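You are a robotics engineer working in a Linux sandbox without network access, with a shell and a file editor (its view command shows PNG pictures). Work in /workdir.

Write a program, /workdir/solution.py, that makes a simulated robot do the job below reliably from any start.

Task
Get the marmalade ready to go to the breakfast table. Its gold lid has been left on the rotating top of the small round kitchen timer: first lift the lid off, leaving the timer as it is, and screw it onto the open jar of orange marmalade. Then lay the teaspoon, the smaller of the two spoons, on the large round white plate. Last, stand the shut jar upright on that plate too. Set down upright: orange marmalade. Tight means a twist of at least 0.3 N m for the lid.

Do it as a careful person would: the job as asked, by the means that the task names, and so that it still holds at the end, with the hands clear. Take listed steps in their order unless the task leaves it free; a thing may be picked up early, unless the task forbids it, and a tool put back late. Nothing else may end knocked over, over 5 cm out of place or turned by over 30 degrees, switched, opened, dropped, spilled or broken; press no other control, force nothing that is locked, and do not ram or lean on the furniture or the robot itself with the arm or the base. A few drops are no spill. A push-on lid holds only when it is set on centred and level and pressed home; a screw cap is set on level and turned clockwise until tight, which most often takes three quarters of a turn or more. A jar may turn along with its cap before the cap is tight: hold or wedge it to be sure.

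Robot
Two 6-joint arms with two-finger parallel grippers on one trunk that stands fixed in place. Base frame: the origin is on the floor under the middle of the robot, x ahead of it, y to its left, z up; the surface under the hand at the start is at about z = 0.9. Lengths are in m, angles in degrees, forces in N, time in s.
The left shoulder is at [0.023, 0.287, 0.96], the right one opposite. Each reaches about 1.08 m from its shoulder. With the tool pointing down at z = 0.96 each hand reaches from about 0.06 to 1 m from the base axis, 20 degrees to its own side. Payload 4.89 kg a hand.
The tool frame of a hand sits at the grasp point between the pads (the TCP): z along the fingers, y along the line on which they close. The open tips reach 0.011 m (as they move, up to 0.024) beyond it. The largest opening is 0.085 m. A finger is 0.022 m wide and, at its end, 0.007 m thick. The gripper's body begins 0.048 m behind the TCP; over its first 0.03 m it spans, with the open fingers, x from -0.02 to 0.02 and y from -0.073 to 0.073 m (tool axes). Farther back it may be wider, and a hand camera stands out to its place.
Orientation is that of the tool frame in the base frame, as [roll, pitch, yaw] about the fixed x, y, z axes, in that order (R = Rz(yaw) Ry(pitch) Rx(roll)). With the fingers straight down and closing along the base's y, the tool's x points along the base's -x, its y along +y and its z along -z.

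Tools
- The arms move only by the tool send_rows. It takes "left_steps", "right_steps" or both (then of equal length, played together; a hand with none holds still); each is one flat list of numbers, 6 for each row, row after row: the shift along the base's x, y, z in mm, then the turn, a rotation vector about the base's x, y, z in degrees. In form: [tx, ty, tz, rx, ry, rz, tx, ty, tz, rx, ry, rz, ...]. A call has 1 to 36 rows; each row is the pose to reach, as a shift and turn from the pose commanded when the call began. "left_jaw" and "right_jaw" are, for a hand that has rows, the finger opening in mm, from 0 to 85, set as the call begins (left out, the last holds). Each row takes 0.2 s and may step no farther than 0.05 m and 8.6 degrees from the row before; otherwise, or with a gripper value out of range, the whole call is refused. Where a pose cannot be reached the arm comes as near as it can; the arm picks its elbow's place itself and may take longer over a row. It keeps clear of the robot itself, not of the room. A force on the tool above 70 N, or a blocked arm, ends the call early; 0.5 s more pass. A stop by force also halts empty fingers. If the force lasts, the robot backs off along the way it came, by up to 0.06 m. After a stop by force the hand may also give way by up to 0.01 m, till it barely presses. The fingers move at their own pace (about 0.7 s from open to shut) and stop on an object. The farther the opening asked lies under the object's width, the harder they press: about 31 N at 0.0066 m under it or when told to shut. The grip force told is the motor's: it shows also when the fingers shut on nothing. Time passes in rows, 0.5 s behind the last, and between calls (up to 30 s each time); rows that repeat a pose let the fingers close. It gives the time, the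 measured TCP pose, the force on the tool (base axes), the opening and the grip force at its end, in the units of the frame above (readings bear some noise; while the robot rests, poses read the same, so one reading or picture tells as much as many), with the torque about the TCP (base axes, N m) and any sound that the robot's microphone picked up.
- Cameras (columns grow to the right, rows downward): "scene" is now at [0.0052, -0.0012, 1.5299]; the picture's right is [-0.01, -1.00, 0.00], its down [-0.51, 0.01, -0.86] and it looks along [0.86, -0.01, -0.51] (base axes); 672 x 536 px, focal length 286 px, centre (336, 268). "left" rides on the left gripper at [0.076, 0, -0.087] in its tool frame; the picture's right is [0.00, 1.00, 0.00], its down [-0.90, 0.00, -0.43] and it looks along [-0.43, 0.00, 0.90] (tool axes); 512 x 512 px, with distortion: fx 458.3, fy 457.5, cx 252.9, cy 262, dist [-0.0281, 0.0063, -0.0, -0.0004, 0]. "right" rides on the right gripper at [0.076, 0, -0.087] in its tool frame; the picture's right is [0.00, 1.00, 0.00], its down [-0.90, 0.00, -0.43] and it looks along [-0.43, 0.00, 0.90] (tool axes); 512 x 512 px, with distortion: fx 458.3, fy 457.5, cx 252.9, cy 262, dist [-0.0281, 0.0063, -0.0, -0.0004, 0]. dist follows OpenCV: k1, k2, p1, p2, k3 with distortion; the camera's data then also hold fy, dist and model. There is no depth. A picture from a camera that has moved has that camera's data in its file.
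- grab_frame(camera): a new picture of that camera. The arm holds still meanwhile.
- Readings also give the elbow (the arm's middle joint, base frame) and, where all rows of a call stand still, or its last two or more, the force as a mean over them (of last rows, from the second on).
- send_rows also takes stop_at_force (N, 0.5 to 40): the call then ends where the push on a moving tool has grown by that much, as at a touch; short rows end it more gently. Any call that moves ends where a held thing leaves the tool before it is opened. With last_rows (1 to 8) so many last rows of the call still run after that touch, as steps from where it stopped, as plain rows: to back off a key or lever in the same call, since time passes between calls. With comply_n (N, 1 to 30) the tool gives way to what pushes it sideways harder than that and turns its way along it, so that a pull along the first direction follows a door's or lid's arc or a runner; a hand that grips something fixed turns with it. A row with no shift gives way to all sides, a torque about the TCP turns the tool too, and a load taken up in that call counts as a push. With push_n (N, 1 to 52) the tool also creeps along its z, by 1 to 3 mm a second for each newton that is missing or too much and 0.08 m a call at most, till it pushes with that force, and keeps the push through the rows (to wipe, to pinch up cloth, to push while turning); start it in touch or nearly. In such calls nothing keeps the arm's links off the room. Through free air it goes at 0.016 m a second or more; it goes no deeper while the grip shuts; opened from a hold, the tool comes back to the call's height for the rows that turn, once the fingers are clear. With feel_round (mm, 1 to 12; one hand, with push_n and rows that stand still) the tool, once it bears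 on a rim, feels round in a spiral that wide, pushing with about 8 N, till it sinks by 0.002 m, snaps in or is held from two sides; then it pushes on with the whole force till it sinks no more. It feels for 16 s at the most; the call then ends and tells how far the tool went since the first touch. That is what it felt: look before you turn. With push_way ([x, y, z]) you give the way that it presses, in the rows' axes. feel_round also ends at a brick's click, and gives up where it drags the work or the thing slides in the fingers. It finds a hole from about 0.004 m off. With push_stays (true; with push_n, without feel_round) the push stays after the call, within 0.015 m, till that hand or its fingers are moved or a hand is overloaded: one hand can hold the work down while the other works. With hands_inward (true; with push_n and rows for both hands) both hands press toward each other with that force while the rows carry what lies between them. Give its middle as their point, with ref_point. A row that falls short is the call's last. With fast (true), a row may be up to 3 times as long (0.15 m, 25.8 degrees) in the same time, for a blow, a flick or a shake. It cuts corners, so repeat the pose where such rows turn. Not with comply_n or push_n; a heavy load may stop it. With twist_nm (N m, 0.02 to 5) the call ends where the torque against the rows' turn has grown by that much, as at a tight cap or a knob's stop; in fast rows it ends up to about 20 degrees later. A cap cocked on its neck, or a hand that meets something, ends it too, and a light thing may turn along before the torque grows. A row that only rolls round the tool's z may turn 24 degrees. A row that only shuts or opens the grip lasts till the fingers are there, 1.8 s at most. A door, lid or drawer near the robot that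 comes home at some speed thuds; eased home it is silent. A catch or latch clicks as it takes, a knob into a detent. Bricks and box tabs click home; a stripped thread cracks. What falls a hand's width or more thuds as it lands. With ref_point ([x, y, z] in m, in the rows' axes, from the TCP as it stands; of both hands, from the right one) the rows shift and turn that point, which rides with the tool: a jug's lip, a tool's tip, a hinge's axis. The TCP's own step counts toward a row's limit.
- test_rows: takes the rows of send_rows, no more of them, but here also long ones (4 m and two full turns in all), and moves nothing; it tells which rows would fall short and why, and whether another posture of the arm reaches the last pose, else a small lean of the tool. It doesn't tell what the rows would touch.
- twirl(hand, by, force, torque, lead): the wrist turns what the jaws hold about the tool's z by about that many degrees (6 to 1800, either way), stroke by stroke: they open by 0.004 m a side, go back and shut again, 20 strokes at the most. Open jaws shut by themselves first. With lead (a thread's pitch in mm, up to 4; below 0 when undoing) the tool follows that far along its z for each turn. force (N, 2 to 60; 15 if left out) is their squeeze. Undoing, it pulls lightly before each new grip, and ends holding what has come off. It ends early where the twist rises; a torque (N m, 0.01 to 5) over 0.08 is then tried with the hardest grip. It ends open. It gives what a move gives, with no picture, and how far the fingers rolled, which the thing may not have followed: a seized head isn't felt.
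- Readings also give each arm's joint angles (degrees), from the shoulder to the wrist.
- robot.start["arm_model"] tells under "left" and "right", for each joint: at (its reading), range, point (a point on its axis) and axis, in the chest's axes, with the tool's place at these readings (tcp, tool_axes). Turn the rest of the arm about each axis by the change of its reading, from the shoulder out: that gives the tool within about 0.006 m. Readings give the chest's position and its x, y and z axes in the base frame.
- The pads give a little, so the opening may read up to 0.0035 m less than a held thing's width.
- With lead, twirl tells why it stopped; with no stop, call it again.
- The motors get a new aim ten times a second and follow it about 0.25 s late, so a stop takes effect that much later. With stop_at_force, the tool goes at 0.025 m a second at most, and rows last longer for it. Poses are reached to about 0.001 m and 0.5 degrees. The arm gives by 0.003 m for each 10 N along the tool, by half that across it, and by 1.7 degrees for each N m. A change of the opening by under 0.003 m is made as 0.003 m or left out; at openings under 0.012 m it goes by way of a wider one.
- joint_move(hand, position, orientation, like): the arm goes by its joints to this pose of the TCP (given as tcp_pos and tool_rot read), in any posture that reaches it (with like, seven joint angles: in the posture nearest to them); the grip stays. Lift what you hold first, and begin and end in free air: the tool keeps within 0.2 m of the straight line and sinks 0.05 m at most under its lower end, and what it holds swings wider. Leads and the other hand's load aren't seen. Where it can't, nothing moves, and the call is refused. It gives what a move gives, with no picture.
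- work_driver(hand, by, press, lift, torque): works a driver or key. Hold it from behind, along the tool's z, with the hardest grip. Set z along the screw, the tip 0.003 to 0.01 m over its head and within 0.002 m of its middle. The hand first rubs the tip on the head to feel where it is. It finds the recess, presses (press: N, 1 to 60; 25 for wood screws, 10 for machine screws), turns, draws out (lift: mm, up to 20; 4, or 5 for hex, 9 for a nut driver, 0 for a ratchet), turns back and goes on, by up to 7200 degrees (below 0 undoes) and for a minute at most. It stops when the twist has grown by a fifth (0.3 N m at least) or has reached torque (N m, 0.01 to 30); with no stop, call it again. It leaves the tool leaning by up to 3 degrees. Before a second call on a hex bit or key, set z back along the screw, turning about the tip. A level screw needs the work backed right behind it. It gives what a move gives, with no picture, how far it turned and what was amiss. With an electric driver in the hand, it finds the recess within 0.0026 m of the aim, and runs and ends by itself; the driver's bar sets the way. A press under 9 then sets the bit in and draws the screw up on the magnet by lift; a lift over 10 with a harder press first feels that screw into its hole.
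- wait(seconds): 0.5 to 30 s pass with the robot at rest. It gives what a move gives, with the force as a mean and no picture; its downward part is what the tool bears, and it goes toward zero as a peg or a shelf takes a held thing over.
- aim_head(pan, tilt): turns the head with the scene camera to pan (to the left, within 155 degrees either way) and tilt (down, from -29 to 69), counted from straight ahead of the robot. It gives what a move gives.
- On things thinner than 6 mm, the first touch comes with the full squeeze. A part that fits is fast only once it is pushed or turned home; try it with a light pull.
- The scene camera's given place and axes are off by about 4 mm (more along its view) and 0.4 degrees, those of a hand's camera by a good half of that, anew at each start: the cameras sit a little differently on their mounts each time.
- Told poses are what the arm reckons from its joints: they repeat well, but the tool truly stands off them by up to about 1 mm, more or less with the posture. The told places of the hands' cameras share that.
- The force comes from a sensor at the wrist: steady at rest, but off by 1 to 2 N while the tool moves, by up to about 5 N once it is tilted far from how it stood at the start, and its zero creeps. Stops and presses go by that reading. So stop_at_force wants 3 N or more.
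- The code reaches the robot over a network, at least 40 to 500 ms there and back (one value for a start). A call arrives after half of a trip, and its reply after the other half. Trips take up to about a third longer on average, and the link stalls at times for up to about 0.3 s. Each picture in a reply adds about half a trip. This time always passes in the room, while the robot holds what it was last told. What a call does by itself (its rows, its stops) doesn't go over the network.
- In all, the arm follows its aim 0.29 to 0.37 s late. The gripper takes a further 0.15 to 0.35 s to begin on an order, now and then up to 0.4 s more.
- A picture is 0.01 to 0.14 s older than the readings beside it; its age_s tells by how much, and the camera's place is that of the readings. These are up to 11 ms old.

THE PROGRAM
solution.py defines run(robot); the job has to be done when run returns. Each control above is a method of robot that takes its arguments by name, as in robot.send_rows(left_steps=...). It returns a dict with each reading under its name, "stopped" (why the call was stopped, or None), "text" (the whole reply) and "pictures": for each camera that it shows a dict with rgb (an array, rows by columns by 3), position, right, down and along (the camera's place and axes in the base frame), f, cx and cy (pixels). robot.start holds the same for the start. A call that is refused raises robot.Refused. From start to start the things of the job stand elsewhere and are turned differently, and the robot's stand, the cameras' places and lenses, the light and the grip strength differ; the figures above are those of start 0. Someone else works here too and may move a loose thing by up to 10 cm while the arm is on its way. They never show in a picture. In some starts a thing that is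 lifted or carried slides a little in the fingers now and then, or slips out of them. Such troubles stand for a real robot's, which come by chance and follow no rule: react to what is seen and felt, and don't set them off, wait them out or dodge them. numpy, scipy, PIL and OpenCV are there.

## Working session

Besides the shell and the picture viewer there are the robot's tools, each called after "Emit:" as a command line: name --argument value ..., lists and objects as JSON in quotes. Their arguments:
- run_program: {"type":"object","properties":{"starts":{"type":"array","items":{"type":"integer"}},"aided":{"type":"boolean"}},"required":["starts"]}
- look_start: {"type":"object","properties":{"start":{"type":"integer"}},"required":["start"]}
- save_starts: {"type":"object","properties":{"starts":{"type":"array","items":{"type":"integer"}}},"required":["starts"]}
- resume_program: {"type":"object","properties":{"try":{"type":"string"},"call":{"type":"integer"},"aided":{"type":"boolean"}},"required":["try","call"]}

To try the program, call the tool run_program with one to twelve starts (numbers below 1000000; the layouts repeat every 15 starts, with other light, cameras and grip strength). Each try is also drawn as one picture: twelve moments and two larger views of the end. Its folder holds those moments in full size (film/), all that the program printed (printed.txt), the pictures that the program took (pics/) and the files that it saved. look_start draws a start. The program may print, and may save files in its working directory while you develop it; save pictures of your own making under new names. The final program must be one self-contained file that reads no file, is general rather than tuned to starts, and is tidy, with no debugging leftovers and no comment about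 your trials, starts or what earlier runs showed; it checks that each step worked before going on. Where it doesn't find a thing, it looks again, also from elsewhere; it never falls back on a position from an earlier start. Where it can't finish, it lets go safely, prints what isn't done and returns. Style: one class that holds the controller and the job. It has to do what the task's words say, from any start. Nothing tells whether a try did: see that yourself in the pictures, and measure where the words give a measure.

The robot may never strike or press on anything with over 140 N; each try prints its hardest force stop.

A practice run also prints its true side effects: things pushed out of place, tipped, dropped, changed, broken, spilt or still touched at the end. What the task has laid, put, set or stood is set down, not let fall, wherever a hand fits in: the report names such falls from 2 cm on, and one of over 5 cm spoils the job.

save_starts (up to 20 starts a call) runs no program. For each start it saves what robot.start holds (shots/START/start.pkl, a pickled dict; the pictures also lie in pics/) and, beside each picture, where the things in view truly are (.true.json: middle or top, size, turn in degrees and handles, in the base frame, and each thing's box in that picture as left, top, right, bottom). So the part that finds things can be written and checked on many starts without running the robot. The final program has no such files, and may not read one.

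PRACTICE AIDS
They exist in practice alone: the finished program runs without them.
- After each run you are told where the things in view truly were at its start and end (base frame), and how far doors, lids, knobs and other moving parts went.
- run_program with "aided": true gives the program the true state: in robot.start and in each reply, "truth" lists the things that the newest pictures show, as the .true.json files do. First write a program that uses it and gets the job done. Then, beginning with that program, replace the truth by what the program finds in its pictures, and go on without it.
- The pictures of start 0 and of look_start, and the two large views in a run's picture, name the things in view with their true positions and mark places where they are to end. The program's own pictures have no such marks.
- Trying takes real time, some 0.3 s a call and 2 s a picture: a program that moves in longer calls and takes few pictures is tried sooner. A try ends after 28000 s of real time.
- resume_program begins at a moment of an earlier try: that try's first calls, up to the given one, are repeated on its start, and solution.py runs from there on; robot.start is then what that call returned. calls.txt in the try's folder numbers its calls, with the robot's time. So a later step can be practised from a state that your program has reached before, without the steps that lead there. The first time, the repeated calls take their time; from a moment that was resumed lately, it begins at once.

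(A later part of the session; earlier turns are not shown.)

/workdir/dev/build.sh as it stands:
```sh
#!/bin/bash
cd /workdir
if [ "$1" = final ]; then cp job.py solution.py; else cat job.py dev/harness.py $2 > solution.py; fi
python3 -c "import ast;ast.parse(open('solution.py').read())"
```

```bash
cd /workdir && sed -n 380,730p job.py
```

```text
    fields = np.nan_to_num(np.linalg.norm(slopes, axis=0), nan=0.17), *np.nan_to_num(slopes)
    halved = [cv2.resize(np.float32(f), None, fx=0.5, fy=0.5, interpolation=cv2.INTER_AREA) for f in fields]
    size, *mean = np.array([[cv2.matchTemplate(f, mask, cv2.TM_CCORR) for mask in masks] for f in halved])
    texture = size - np.linalg.norm(mean, axis=0) + 0.03
    return np.log(texture[::2] / texture[1::2])


def match_spoon(pic, middle, span, step, headings, plate):
    """Matches (score, middle, heading of the bowl) of the teaspoon's shape, best first.

    Every part of a shiny spoon stands out, and unlike larger cutlery it ends where the masks end.
    The plate's rim is left out.
    """
    ray = at(middle, SPOON_LEVEL) - pic["position"]
    pixel = np.linalg.norm(ray) / pic["f"]
    image = blur(np.log(pic["rgb"].mean(2) + 20), max(0.7, 0.4 * step / pixel))
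    slack = max(0.0015, step, pixel)
    counts = 2 * (np.array(spoon_masks(step, slack, 0)[0][0].shape) + 2 * round(span / step))
    ticks = [(np.arange(count) - (count - 1) / 2) * step / 2 for count in counts]
    offsets = np.stack(np.meshgrid(*ticks, indexing="ij"), -1)
    matches = []
    for heading in headings:
        axes = unit(np.array([heading, heading + 90]))
        places = at(middle + offsets @ axes, SPOON_LEVEL)
        from_plate = np.linalg.norm(on_level(pic, places, COUNTER + PLATE_HEIGHT)[..., :2] - plate, axis=-1)
        gain = 4 * max(pixel, 0.001) / step * (abs(from_plate - PLATE_RADIUS) > 0.005)
        slopes = np.clip(gain * np.gradient(sample(pic, image, places)), -0.35, 0.35)
        handle_masks, bowl_masks = spoon_masks(step, slack, ray[:2] @ axes[1] / abs(ray[2]))
        handle, bowl = contrasts(slopes[1:], handle_masks), contrasts(slopes, bowl_masks)
        ranked = np.sort(np.vstack([handle, bowl]), 0)
        scores = (ranked.mean(0) + ranked[:2].mean(0) + (handle[0] + bowl[0]) / 2) / 3
        matches += [(float(scores[top]), middle + grid(span, step)[top] @ axes, float(heading))
                    for top in peaks(scores, 15, 2)]
    return sorted(matches, key=lambda match: -match[0])


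def find_spoons(pic, middle, span, plate, count):
    """The best matches of the teaspoon's shape at different places in the right hand's area, best first."""
    found = []
    for _, place, heading in match_spoon(pic, middle, span, 0.003, range(0, 360, 5), plate):
        if len(found) < count and in_area("right", place) and all(apart(place, m[1]) > 0.05 for m in found):
            found.append(match_spoon(pic, place, 0.008, 0.0012, heading + np.arange(-4, 5), plate)[0])
    return sorted(found, key=lambda match: -match[0])


def spot_spoon(pic, near, span, plate, least):
    """The teaspoon's middle and the heading of its bowl, as (x, y, heading), or None."""
    found = find_spoons(pic, near, span, plate, 3)
    return next((np.append(middle, heading) for score, middle, heading in found if score > least), None)


def spoon_ends(spoon):
    half = SPOON_LENGTH / 2 * unit(spoon[2])
    return spoon[:2] - half, spoon[:2] + half


# ---------------------------------------------------------------- the controller and the job

class MarmaladeJob:
    def __init__(self, robot):
        self.robot = robot
        self.now = dict(robot.start)
        self.aim = {hand: self.pose(hand) for hand in ARM_BASE}
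        self.camera_shift = {hand: np.zeros(3) for hand in ARM_BASE}
        self.held = {}  # hand: (thing, least width of a good grip, opening that lets it go)
        self.last_seen = {}
        self.timer = self.mouth = self.plate = self.plate_from_head = self.spoon = None
        self.lid_turn = 0.0
        self.blocked_grips = 0
        self.plate_play = 0.04  # how far the plate may still be nudged
        self.spoon_slipped = self.jar_set_down = False

    def run(self):
        steps = [("the lid is not screwed onto the jar", self.shut_jar),
                 ("the teaspoon is not on the plate", self.lay_spoon),
                 ("the jar is not standing on the plate beside the teaspoon", self.stand_jar)]
        try:
            self.now.update(self.robot.aim_head(pan=0, tilt=42))
            while steps:
                steps[0][1]()
                steps.pop(0)
            print("Done: the jar is shut tight and stands on the plate beside the teaspoon.")
        except (RuntimeError, self.robot.Refused) as trouble:
            print(f"Not done: {'; '.join(text for text, _ in steps)} ({trouble}).")
        for hand in ARM_BASE:
            self.let_go(hand)
        for hand in ARM_BASE:
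            self.park(hand)

    # Moving

    def pose(self, hand):
        rotation = Rotation.from_euler("xyz", self.now[f"{hand}_tool_rot"], degrees=True)
        return np.array(self.now[f"{hand}_tcp_pos"]), rotation.as_matrix()

    def send(self, hand, rows, jaw=None, **options):
        """Play rows; tells whether they were stopped or fell short."""
        if jaw is not None:
            options[f"{hand}_jaw"] = jaw
        self.now.update(self.robot.send_rows(**{f"{hand}_steps": np.ravel(rows).tolist()}, **options))
        position, rotation = self.aim[hand]
        self.aim[hand] = position + rows[-1][:3] / 1000, turn(rows[-1][3:]) @ rotation
        halted = bool(self.now["stopped"]) or "short by" in self.now["text"]
        if halted or "push_n" in options:
            self.aim[hand] = self.pose(hand)
        return halted

    def move(self, hand, position, rotation=None, jaw=None, step=0.03, **options):
        """Go straight to a pose, turning the way that the wrist allows; tells whether it was halted."""
        start, first = self.aim[hand]
        joints = self.now[f"{hand}_joint angles"]
        wound = np.sign(ARM_BASE[hand][1]) * (joints[6] - joints[0])
        yaw = wound + wrap(yaw_of(first) - wound)
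        spin = 0.0 if rotation is None else yaw_of(rotation) - yaw
        tilt = turn(-yaw * UP) @ first
        swing = np.zeros(3)
        if rotation is not None:
            swing = Rotation.from_matrix(turn(-(yaw + spin) * UP) @ rotation @ tilt.T).as_rotvec(degrees=True)
        sweep = abs(spin) + np.linalg.norm(swing)
        count = int(np.ceil(max(1, np.linalg.norm(position - start) / step, sweep / 8)))
        way = [(start + (position - start) * t, turn((yaw + spin * t) * UP) @ turn(swing * t) @ tilt)
               for t in np.minimum(np.arange(1, count + 3) / count, 1)]
        batch = 36 if sweep < 170 else 21
        for index in range(0, len(way), batch):
            here, facing = self.aim[hand]
            rows = [np.append(1000 * (p - here), Rotation.from_matrix(r @ facing.T).as_rotvec(degrees=True))
                    for p, r in way[index:index + batch]]
            if self.send(hand, rows, jaw, **options):
                return True
        return False

    def travel(self, hand, position, rotation, jaw=85):
        """Move through free air, by way of the parking place if the straight way is out of reach."""
        if self.move(hand, position, rotation, jaw) and not self.now["stopped"]:
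            self.park(hand)
            self.move(hand, position, rotation, jaw)

    def creep(self, hand, position, rotation=None, force=5):
        """Move slowly, and stop at a touch."""
        return self.move(hand, position, rotation, step=0.005, stop_at_force=force)

    def lower(self, hand, z, force):
        """Go down gently, as far as this height at most; tells whether something was touched."""
        return self.move(hand, at(self.aim[hand][0][:2], z), step=0.002, stop_at_force=force)

    def park(self, hand):
        position = np.array([0.42, 0.48 * np.sign(ARM_BASE[hand][1]), COUNTER + 0.25])
        if np.linalg.norm(position - self.aim[hand][0]) > 0.005:
            self.move(hand, position, downward(0), jaw=85)

    def grip(self, hand, thing, least, most, jaw=0):
        """Shut the fingers; tells whether they found something between these widths."""
        self.held[hand] = thing, least, min(85, round(1000 * self.now[f"{hand}_grip_width"]))
        self.send(hand, [np.zeros(6)], jaw)
        return least < self.now[f"{hand}_grip_width"] < most

    def holds(self, hand):
        return hand in self.held and self.now[f"{hand}_grip_width"] > self.held[hand][1]

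    def release(self, hand):
        thing, _, opening = self.held.pop(hand)
        self.last_seen[thing] = self.pose(hand)[0][:2]
        self.send(hand, [np.zeros(6)], opening)

    def let_go(self, hand):
        """Set down whatever the hand still holds, and draw the hand clear."""
        if self.holds(hand):
            self.lower(hand, COUNTER + 0.015, 7 if self.held[hand][0] == "jar" else 4)
        if hand in self.held:
            self.release(hand)
        position, rotation = self.aim[hand]
        if position[2] < CLEAR - 0.002:
            self.move(hand, position - 0.075 * rotation[:, 2], step=0.015)
        if self.aim[hand][0][2] < CLEAR - 0.002:
            self.move(hand, *steepest_pose(hand, at(self.aim[hand][0][:2], CLEAR), yaw_of(rotation)))

    def persist(self, step, hand, trouble):
        """Repeat a step, which looks afresh each time, until it reports that its goal holds."""
        for _ in range(TRIES):
            if step():
                return
            self.let_go(hand)
            self.park(hand)
        raise RuntimeError(trouble)

    # Looking

    def snap(self, camera):
        self.now.update(self.robot.grab_frame(camera=camera))
        pic = dict(self.now["pictures"][camera])
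        pic["position"] = np.array(pic["position"], float)
        if camera in ARM_BASE:
            pic["position"] += self.pose(camera)[1] @ self.camera_shift[camera]
        return pic

    def overview(self):
        """A picture from the head, with the free hands out of the way."""
        for hand in ARM_BASE:
            if hand not in self.held:
                self.park(hand)
        return self.snap("scene")

    def look(self, hand, place, side):
        """A hand's picture of the counter round a place, with the hand turned to a side."""
        own = np.sign(ARM_BASE[hand][1])
        place = np.array([place[0], own * max(own * place[1], -CROSSING)])
        yaw = bearing(place - ARM_BASE[hand]) + side
        self.travel(hand, *steepest_pose(hand, at(place, COUNTER), yaw, HAND_CAMERA + 0.39 * SIGHT))
        return self.snap(hand)

    def search(self, hand, thing, spot, suggest=None):
        """Look where the thing was last, where the head suggests, then all over the counter."""
        def places():
            if thing in self.last_seen:
                yield self.last_seen[thing]
            suggested = suggest(self.overview()) if suggest else []
            yield from (place for place in suggested + SWEEP if in_area(hand, place))

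        for side in (0, 60, -60):
            for place in places():
                found = spot(self.look(hand, place, side), place, 0.14)
                if found is not None and apart(found, place) > 0.06:  # make sure from straight ahead
                    found = spot(self.look(hand, found[:2], side), found[:2], 0.04)
                if found is not None:
                    self.last_seen[thing] = found[:2]
                    return found
        raise RuntimeError(f"the {thing} was not found")

    def find_lid(self):
        return self.search("left", "lid", spot_lid,
                           lambda pic: find_discs(pic, goldness(pic), LID_RADIUS, COUNTER + 0.08))

    def find_spoon(self, hand):
        """Find the teaspoon; a fair match will do only after many looks have shown no good one."""
        least = chain([GOOD_MATCH] * 12, repeat(FAIR_MATCH))
        self.spoon = self.search(
            hand, "teaspoon", lambda *view: spot_spoon(*view, self.plate, next(least)),
            lambda pic: [middle for _, middle, _ in find_spoons(pic, WORK_AREA, 0.36, self.plate, 5)])

    def find_plate(self, hand):
        """Measure the plate with a hand's camera, and note where the head sees it at that time."""
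        for _ in range(TRIES):
            self.plate_from_head = spot_plate(self.overview(), WORK_AREA, 0.4)
            if self.plate_from_head is not None:
                self.last_seen["plate"] = self.plate_from_head
            self.plate = self.search(hand, "plate", spot_plate)
            if not self.plate_moved():
                return

    def plate_moved(self):
        """Whether the head, looking past the arm, sees the plate elsewhere; if so, follow it."""
        before = self.plate_from_head
        seen = None if before is None else spot_plate(self.snap("scene"), before, 0.14)
        if seen is None or apart(seen, before) < 0.011:
            return False
        self.plate_from_head, self.plate = seen, self.plate + seen - before
        return True

    def pinpoint(self, fit, top, calibrate=False):
        """Measure a round top from three sides; None if the views disagree.

        The views give its height as well or, where that is known, the camera's offset on its mount.
        """
        terms, marks = [], []
        for yaw in (-90, 0, 90):
            height = max(0.075, CLEAR - 0.015 - top[2])
            self.move("left", *steepest_pose("left", top, yaw, [0, 0, height]), jaw=85)
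            pic = self.snap("left")
            found = fit(pic, top)
            if found is None:
                return None
            ray = found - pic["position"]
            terms.append(np.c_[np.eye(2), -(self.pose("left")[1][:2, :2] if calibrate else ray[:2] / ray[2])])
            marks.append(on_level(pic, found, top[2])[:2])
        terms, marks = np.vstack(terms), np.hstack(marks)
        x, y, *rest = solution = np.linalg.lstsq(terms, marks, rcond=None)[0]
        if abs(terms @ solution - marks).max() > 0.002:
            return None
        if not calibrate:
            return np.array([x, y, top[2] + rest[0]])
        if np.linalg.norm(rest) > 0.01:
            return None
        self.camera_shift["left"][:2] += rest
        return np.array([x, y, top[2]])

    def still_there(self, fit, top, tolerance=0.004):
        """Whether the left hand's camera sees a round top where it was."""
        pic = self.snap("left")
        found = fit(pic, top)
        return found is not None and apart(on_level(pic, found, top[2]), top) < tolerance

    # The lid

    def shut_jar(self):
        self.persist(self.hold_jar, "right", "the jar could not be held")
        self.persist(lambda: self.set_lid_on() and self.tighten_lid(), "left", "the lid would not go on")
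        self.let_go("left")
        self.release("right")
        self.let_go("right")

    def hold_jar(self):
        """Take the open jar low on its body with the right hand, while the left camera watches."""
        mouth = self.search("left", "jar", spot_mouth,
                            lambda pic: find_discs(pic, orangeness(pic), JAR_RADIUS, COUNTER + 0.06))
        mouth = self.pinpoint(fit_mouth, mouth, calibrate=True)
        if mouth is None:
            return False
        self.move("left", *steepest_pose("left", mouth, 0, [0, 0, 0.09]))
        # The hand comes in square to the plane of its arm, which keeps the forearm off the counter.
        grip, heading = at(mouth[:2], COUNTER + 0.038), 90.0
        for _ in range(8):
            rotation = downward(heading - 180, 77, heading)
            heading += (arm_pan("right", grip, rotation) + 91 - heading) / 2
        grip -= 0.001 * rotation[:, 2]
        before = grip - 0.075 * rotation[:, 2]
        self.move("right", at(before[:2], CLEAR), rotation, jaw=85)
        if self.creep("right", before) or not self.still_there(fit_mouth, mouth):
            return False
        if self.creep("right", grip) or not self.still_there(fit_mouth, mouth):
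            return False
        if not self.grip("right", "jar", 0.067, 0.076):
            return False
        self.mouth = self.pinpoint(fit_mouth, mouth)
        if self.mouth is None:
            return False
        self.mouth[2] = COUNTER + OPEN_HEIGHT
        return True

    def set_lid_on(self):
        """Lift the lid straight off whatever it lies on, and leave it loose on the jar's neck."""
        lid = self.pinpoint(fit_lid, self.find_lid())
        if lid is None:
            return False
        if self.timer is None or 0.04 < lid[2] - COUNTER < 0.09:
            self.timer = lid[:2]
        grip = lid + 0.009 * UP  # the fingertips end above the lid's lower edge, clear of the timer
        self.move("left", grip + 0.03 * UP, downward(90), jaw=76)
        if self.creep("left", grip, force=4) or not self.still_there(fit_lid, lid):
            return False
        if not self.grip("left", "lid", 0.056, 0.065):
            return False
        above = self.mouth + 0.036 * UP
        if self.creep("left", at(grip[:2], above[2]), force=8):
            self.release("left")
            return apart(lid, self.mouth) < 0.003  # the thread holds it already
        if self.move("left", above, step=0.015) or not self.holds("left"):
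            return False
        self.seat_lid()
        self.release("left")
        self.let_go("left")
        lid = self.pinpoint(fit_lid, self.mouth + 0.0065 * UP)
```

```bash
cd /workdir && sed -n 730,1060p job.py
```

```text
        lid = self.pinpoint(fit_lid, self.mouth + 0.0065 * UP)
        return lid is not None and apart(lid, self.mouth) < 0.003 and lid[2] < self.mouth[2] + 0.0105

    def seat_lid(self):
        """Lower the held lid onto the neck. Where it lands on the rim, centre it by eye, then by feel."""
        for corrections_left in range(4, -1, -1):
            self.lower("left", self.mouth[2] + 0.008, 5)
            position = self.pose("left")[0]
            if not corrections_left or not self.holds("left") or position[2] < self.mouth[2] + 0.02:
                return
            pic = self.snap("left")
            lid = fit_lid(pic, position - 0.009 * UP)
            if lid is None or lid[2] < self.mouth[2] + 0.01 and apart(lid, self.mouth) < 0.003:
                return
            miss = on_level(pic, lid, self.mouth[2] + LID_HEIGHT)[:2] - self.mouth[:2]
            if np.linalg.norm(miss) < 0.002:
                self.send("left", [np.zeros(6)] * 2, push_n=8, feel_round=4)
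                self.move("left", self.aim["left"][0] + 0.004 * UP)
            else:
                self.move("left", position + at(-miss, 0.012), step=0.005)

    def tighten_lid(self):
        """Turn the lid clockwise under a light push, in strokes as long as the wrist allows."""
        for _ in range(3):
            self.move("left", at(self.mouth[:2], CLEAR), downward(0), jaw=76)
            self.roll(168 - self.now["left_joint angles"][6])
            if self.creep("left", self.mouth + 0.015 * UP):
                return False
            zero = self.now["left_moment"][2]
            if not self.grip("left", "lid", 0.056, 0.065):
                return False
            twist = 0.0
            while twist < TIGHT and self.now["left_joint angles"][6] > -158 and self.holds("left"):
                angle = 15 if twist < 0.15 else 4
                if self.roll(-angle, push_n=6):
                    break
                self.lid_turn += angle
                twist = self.now["left_moment"][2] - zero
            cocked = twist >= TIGHT and self.lid_turn < 90
            if cocked:
                self.roll(self.lid_turn)
                self.lid_turn = 0.0
            self.release("left")
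            if twist >= TIGHT:
                return not cocked
            self.let_go("left")
        return False

    def roll(self, angle, **options):
        """Turn the left hand about the vertical."""
        shares = np.linspace(0, 1, 2 + int(abs(angle) / 8))[1:]
        return self.send("left", [np.append(np.zeros(3), angle * share * UP) for share in shares], **options)

    # The teaspoon

    def lay_spoon(self):
        self.persist(self.spoon_step, "right", "the teaspoon could not be laid down")

    def spoon_step(self):
        """Check whether the teaspoon was laid well on the plate; if not, take it there."""
        self.find_plate("right")
        self.find_spoon("right")
        slipped, self.spoon_slipped = self.spoon_slipped, False
        if not slipped and self.spoon_on_plate() and self.jar_room(self.jar_spot()) > 0.005:
            return True
        self.spoon_slipped = self.pick_spoon() and not self.carry_spoon()
        return False

    def spoon_on_plate(self):
        return all(apart(end, self.plate) < PLATE_RADIUS - 0.02 for end in spoon_ends(self.spoon))

    def way_out(self):
        """The shift that takes the teaspoon clear of the plate's rim, if it lies beside or under it."""
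        gap = nearest_on(*spoon_ends(self.spoon), self.plate) - self.plate
        outside = apart(self.spoon, self.plate) > PLATE_RADIUS - 0.004
        return outside * max(PLATE_RADIUS + 0.031 - np.linalg.norm(gap), 0) * unit(bearing(gap))

    def rim_in_way(self, point):
        """Whether a finger would come down on the plate's rim instead of beside the teaspoon."""
        return self.way_out().any() and clearance(FINGERS, point, self.spoon[2], self.plate) < PLATE_RADIUS

    def spoon_grip(self):
        """A point on the handle and a yaw, or None; another each time that something was in the way."""
        points = [self.spoon[:2] + along * unit(self.spoon[2]) for along in (-0.008, 0.01, -0.028)]
        points = [point for point in points if not self.rim_in_way(point)] or points
        yaws = [yaw for yaw in sorted(wrap(self.spoon[2] + np.array([0, 180])), key=abs) if yaw > -140]
        grips = [(point, yaw) for point, yaw in product(points, yaws)
                 if all(clearance(HAND, place, yaw, self.last_seen["jar"]) > JAR_RADIUS + 0.004
                        for place in (point, point + self.way_out()))]
        return grips[self.blocked_grips % len(grips)] if grips else None

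    def pick_spoon(self):
        """Measure the teaspoon from close above, then pinch its handle just clear of the counter."""
        if self.spoon_grip() is None:
            self.move_jar_aside(self.spoon[:2] + self.way_out())
            return False
        _, yaw = self.spoon_grip()
        hover = steepest_pose("right", at(self.spoon[:2], SPOON_LEVEL), yaw, [0, 0, CLEAR - SPOON_LEVEL])
        if self.creep("right", *hover, force=6):
            self.blocked_grips += 1
            return False
        self.spoon = spot_spoon(self.snap("right"), self.spoon[:2], 0.02, self.plate, FAIR_MATCH)
        if self.spoon is None or self.spoon_grip() is None:
            return False
        point, yaw = self.spoon_grip()
        lack = np.linalg.norm(self.way_out())
        if self.rim_in_way(point) and lack < self.plate_play:
            self.plate_play -= lack
            self.nudge_plate(-self.way_out(), yaw)
            return False
        self.move("right", *steepest_pose("right", at(point, CLEAR), yaw), jaw=20 if lack else 30)
        height = self.touch_down(point)
        headings = self.spoon[2] + np.arange(-8, 9, 2)
        if match_spoon(self.snap("right"), self.spoon[:2], 0.012, 0.0012, headings, self.plate)[0][0] < 0.2:
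            self.blocked_grips += height > 0.036
            return False
        off_plate = clearance(FINGERS, point, yaw, self.plate) > PLATE_RADIUS + 0.015
        if off_plate and height > (0.029 if self.blocked_grips else 0.04):
            self.blocked_grips += not self.rake_spoon()
            return False
        if not self.grip("right", "teaspoon", 0.002, 0.013):
            self.blocked_grips += 1
            return False
        return True

    def touch_down(self, point):
        """Bring the right hand down at a point until it touches; gives its height over the counter."""
        if not self.creep("right", at(point, COUNTER + 0.036), force=4):
            self.lower("right", COUNTER + 0.014, 4)
            self.move("right", self.aim["right"][0] + 0.0015 * UP)
        return self.pose("right")[0][2] - COUNTER

    def rake_spoon(self):
        """Feel where the hand bears on something tall; if beside the teaspoon, rake the teaspoon away.

        The hand is slim across its fingers, so it fits in when it faces that thing. Tells whether it did.
        """
        self.send("right", [np.zeros(6)] * 4, push_n=5)
        moment = np.array(self.now["right_moment"])
        self.move("right", self.aim["right"][0] + 0.01 * UP)
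        off_axis = wrap(bearing(moment - self.now["right_moment"]) + 90 - self.spoon[2])
        if abs(abs(off_axis) - 90) > 50:
            return False
        side = wrap(self.spoon[2] + np.copysign(90, off_axis))
        start = self.spoon[:2] - 0.004 * unit(self.spoon[2]) + 0.01 * unit(side)
        self.let_go("right")
        return (not self.creep("right", at(start, CLEAR), downward(side, 20, side), force=6)
                and self.touch_down(start) < 0.04
                and not self.creep("right", self.aim["right"][0] - at(0.052 * unit(side), 0)))

    def nudge_plate(self, shift, yaw):
        """Push the plate a little, with shut fingers against the edge of its rim and above the teaspoon."""
        way, level = unit(bearing(shift)), COUNTER + 0.039
        start = self.plate - (PLATE_RADIUS + 0.017) * way
        self.move("right", *steepest_pose("right", at(start, CLEAR), yaw), jaw=0)
        if not self.creep("right", at(start, level), force=4):
            self.creep("right", at(start + 0.009 * way + shift, level), force=15)
            self.move("right", self.aim["right"][0] - at(0.006 * way, 0))

    def carry_spoon(self):
        """Carry the teaspoon low, end first over the rim, and lay it along the side of the plate's well."""
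        def aligned(heading, yaw):
            return min(wrap(heading + np.array([0, 180])), key=lambda y: abs(y - yaw) + 360 * (abs(y) > 145))

        def pose_at(yaw):
            return lambda xy: steepest_pose("right", at(xy, COUNTER + 0.066), yaw)

        start, rotation = self.aim["right"]
        off_middle = (start[:2] - self.spoon[:2]) @ unit(yaw_of(rotation))
        if self.way_out().any():
            start = start + at(self.way_out(), 0.002)
            self.creep("right", start)
        if self.move("right", at(start[:2], COUNTER + 0.066), step=0.015):
            return False
        side = bearing(ARM_BASE["right"] - self.plate) + 20
        spot = self.plate + 0.046 * unit(side)
        detour, brink = way_to(start[:2], spot, self.last_seen["jar"], 0.12, 0.14)
        crossing = aligned(bearing(brink - self.plate), yaw_of(rotation))
        last = aligned(side + 90, crossing)
        return (self.carry("right", detour) and self.carry("right", [brink, spot], pose_at(crossing))
                and self.set_on_plate("right", spot + off_middle * unit(last) - self.plate, pose_at(last), 3))

    def carry(self, hand, way, pose_over=None):
        """Carry the load level through waypoints; tells whether it got there."""
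        for point in way:
            pose = pose_over(point) if pose_over else [at(point, self.aim[hand][0][2])]
            if not self.holds(hand) or self.creep(hand, *pose, force=6):
                return False
        return self.holds(hand)

    def set_on_plate(self, hand, offset, pose_over, force):
        """Set the load down on the plate, following the plate if it is moved; tells whether it did."""
        for _ in range(TRIES):
            if not self.carry(hand, [self.plate + offset], pose_over):
                return False
            if self.plate_moved():
                continue
            over = self.aim[hand][0]
            if not self.holds(hand) or not self.lower(hand, over[2] - 0.045, force):
                return False
            if not self.plate_moved():
                held = self.holds(hand)
                self.release(hand)
                return held
            self.move(hand, over, step=0.01)
        return False

    # The jar

    def stand_jar(self):
        self.persist(self.jar_step, "left", "the jar could not be stood on the plate")

    def jar_room(self, place):
        """The room to spare between the jar at a place, the teaspoon and the edge of the plate's well."""
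        from_spoon = apart(nearest_on(*spoon_ends(self.spoon), place), place) - 0.015
        return min(from_spoon, WELL_RADIUS + 0.006 - apart(place, self.plate)) - JAR_RADIUS

    def jar_spot(self):
        """The roomiest place for the jar on the plate."""
        return max(self.plate + grid(0.036, 0.002).reshape(-1, 2), key=self.jar_room)

    def find_jar(self):
        """The shut jar's top and axis, measured from three sides."""
        self.park("right")
        top = self.search("left", "jar", spot_jar,
                          lambda pic: find_discs(pic, orangeness(pic), JAR_RADIUS, COUNTER + 0.06))
        pics = [self.look("left", top[:2], side) for side in (0, -70, 70)]
        top, axis, _ = fit_jar(pics, top[:2], 0.06)
        level = COUNTER + SHUT_HEIGHT + (WELL_FLOOR if apart(top, self.plate) < WELL_RADIUS else 0)
        flat = axis[2] > 0.95 and (self.jar_set_down or not self.near_plate(top))
        lid = fit_lid(pics[0], top) if flat else None
        return (top, axis) if lid is None else (on_level(pics[0], lid, level), UP)

    def near_plate(self, point):
        return apart(point, self.plate) < PLATE_RADIUS + 0.016

    def jar_step(self):
        """Check whether the jar was set down well beside the teaspoon; if not, take it there."""
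        self.find_plate("left")
        top, axis = self.find_jar()
        set_down, self.jar_set_down = self.jar_set_down, False
        if axis[2] < 0.95 or self.near_plate(top) and not set_down:
            self.bring_jar_back(top, axis)
            return False
        self.find_spoon("left")
        if self.near_plate(top):
            return self.spoon_on_plate() and self.jar_room(top[:2]) > -0.006
        if not self.spoon_on_plate():
            self.lay_spoon()
            return False
        self.jar_set_down = self.carry_jar(top)
        return False

    def carry_jar(self, top):
        """Carry the jar low onto the plate, making sure before the rim that it has not slid down."""
        spot = self.jar_spot()
        detour, brink = way_to(top[:2], spot, self.timer, 0.085, 0.215)
        heading = bearing(spot - top[:2])
        if not self.pick_jar(top, heading):
            return False
        gripped = self.snap("left")
        if not self.lift_jar(CARRY) or not self.carry("left", detour + [brink]):
            return False
        if jar_slid(gripped, self.snap("left")):
            return False
        offset, height = spot - self.plate, self.aim["left"][0][2]
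        return self.set_on_plate("left", offset, lambda xy: self.jar_pose(at(xy, height), heading), 7)

    @staticmethod
    def jar_pose(position, heading):
        """The left hand leans far, for reach, and faces the way that it carries if it can.

        With the fingers at both sides of that way, a jar that slips is left standing behind.
        """
        outward = bearing(position[:2] - ARM_BASE["left"])
        for share in np.linspace(1, 0, 6):
            yaw = outward + share * np.clip(wrap(heading - outward), -55, 55)
            if reaches("left", position, downward(yaw, 40, yaw)):
                break
        return position, downward(yaw, 40, yaw)

    def pick_jar(self, top, heading):
        """Take the standing jar by its body, from above and behind."""
        grip, rotation = self.jar_pose(top - GRIP_DEPTH * UP, heading)
        grip = grip - 0.005 * at(rotation[:2, 2], 0)
        self.travel("left", grip + 0.1 * UP, rotation)
        return self.still_there(fit_lid, top, 0.008) and self.take_jar(grip)

    def lift_jar(self, height):
        return not self.move("left", self.aim["left"][0] + height * UP, step=0.005) and self.holds("left")

    def take_jar(self, grip):
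        """Ease the fingers round the jar and shut them, only to the lid's width, lest they snatch at it."""
        self.creep("left", grip, force=4)
        return self.pose("left")[0][2] < grip[2] + 0.006 and self.grip("left", "jar", 0.067, 0.076, jaw=61)

    def move_jar_aside(self, point):
        """Make room for the right hand at a point by standing the jar on a free spot near by."""
        top, _ = self.find_jar()

        def merit(spot):
            passing = apart(nearest_on(top[:2], spot, self.timer), self.timer)
            rooms = (apart(spot, point) - 0.125, passing - 0.085, apart(spot, self.plate) - 0.19,
                     spot[0] - top[0] + 0.02)
            return min(*rooms, 0.015) - 0.05 * apart(spot, top)
        spot = max(top[:2] + grid(0.12, 0.01).reshape(-1, 2), key=merit)
        if self.pick_jar(top, bearing(top[:2] - ARM_BASE["left"])) and self.lift_jar(0.012):
            self.creep("left", at(spot, self.aim["left"][0][2]), force=6)
        self.let_go("left")

    def bring_jar_back(self, top, axis):
        """Take the jar from wherever it has ended up, in any attitude, back to the counter where it stood."""
        away = self.mouth[:2] - self.plate
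        place = self.plate + max(np.linalg.norm(away), PLATE_RADIUS + 0.08) * unit(bearing(away))
        plans = list(righting_plans(top, axis, place))
        if not plans:
            raise RuntimeError("the jar lies out of reach")
        _, (grip, rotation), (end, last_rotation) = max(plans, key=lambda plan: plan[0])
        above, behind = approach(grip, rotation)
        self.travel("left", above, rotation)
        if self.creep("left", behind, rotation) or not self.take_jar(grip):
            return
        bottom = top[2] - SHUT_HEIGHT * axis[2] - JAR_RADIUS * np.hypot(*axis[:2])
        if (self.lift_jar(max(COUNTER + CARRY - bottom, 0.015))
                and self.carry("left", route(grip[:2], place, self.timer, 0.12))):
            self.move("left", end + CARRY * UP, last_rotation, step=0.003)


def run(robot):
    MarmaladeJob(robot).run()
```

```bash
cd /workdir && cp job.py dev/job_v13.py && dev/build.sh final && cmp job.py solution.py && echo same && awk 'length>110' solution.py | wc -l && python3 -m pyflakes solution.py 2>&1 | head
```

```text
same
0
python3.13: No module named pyflakes
```

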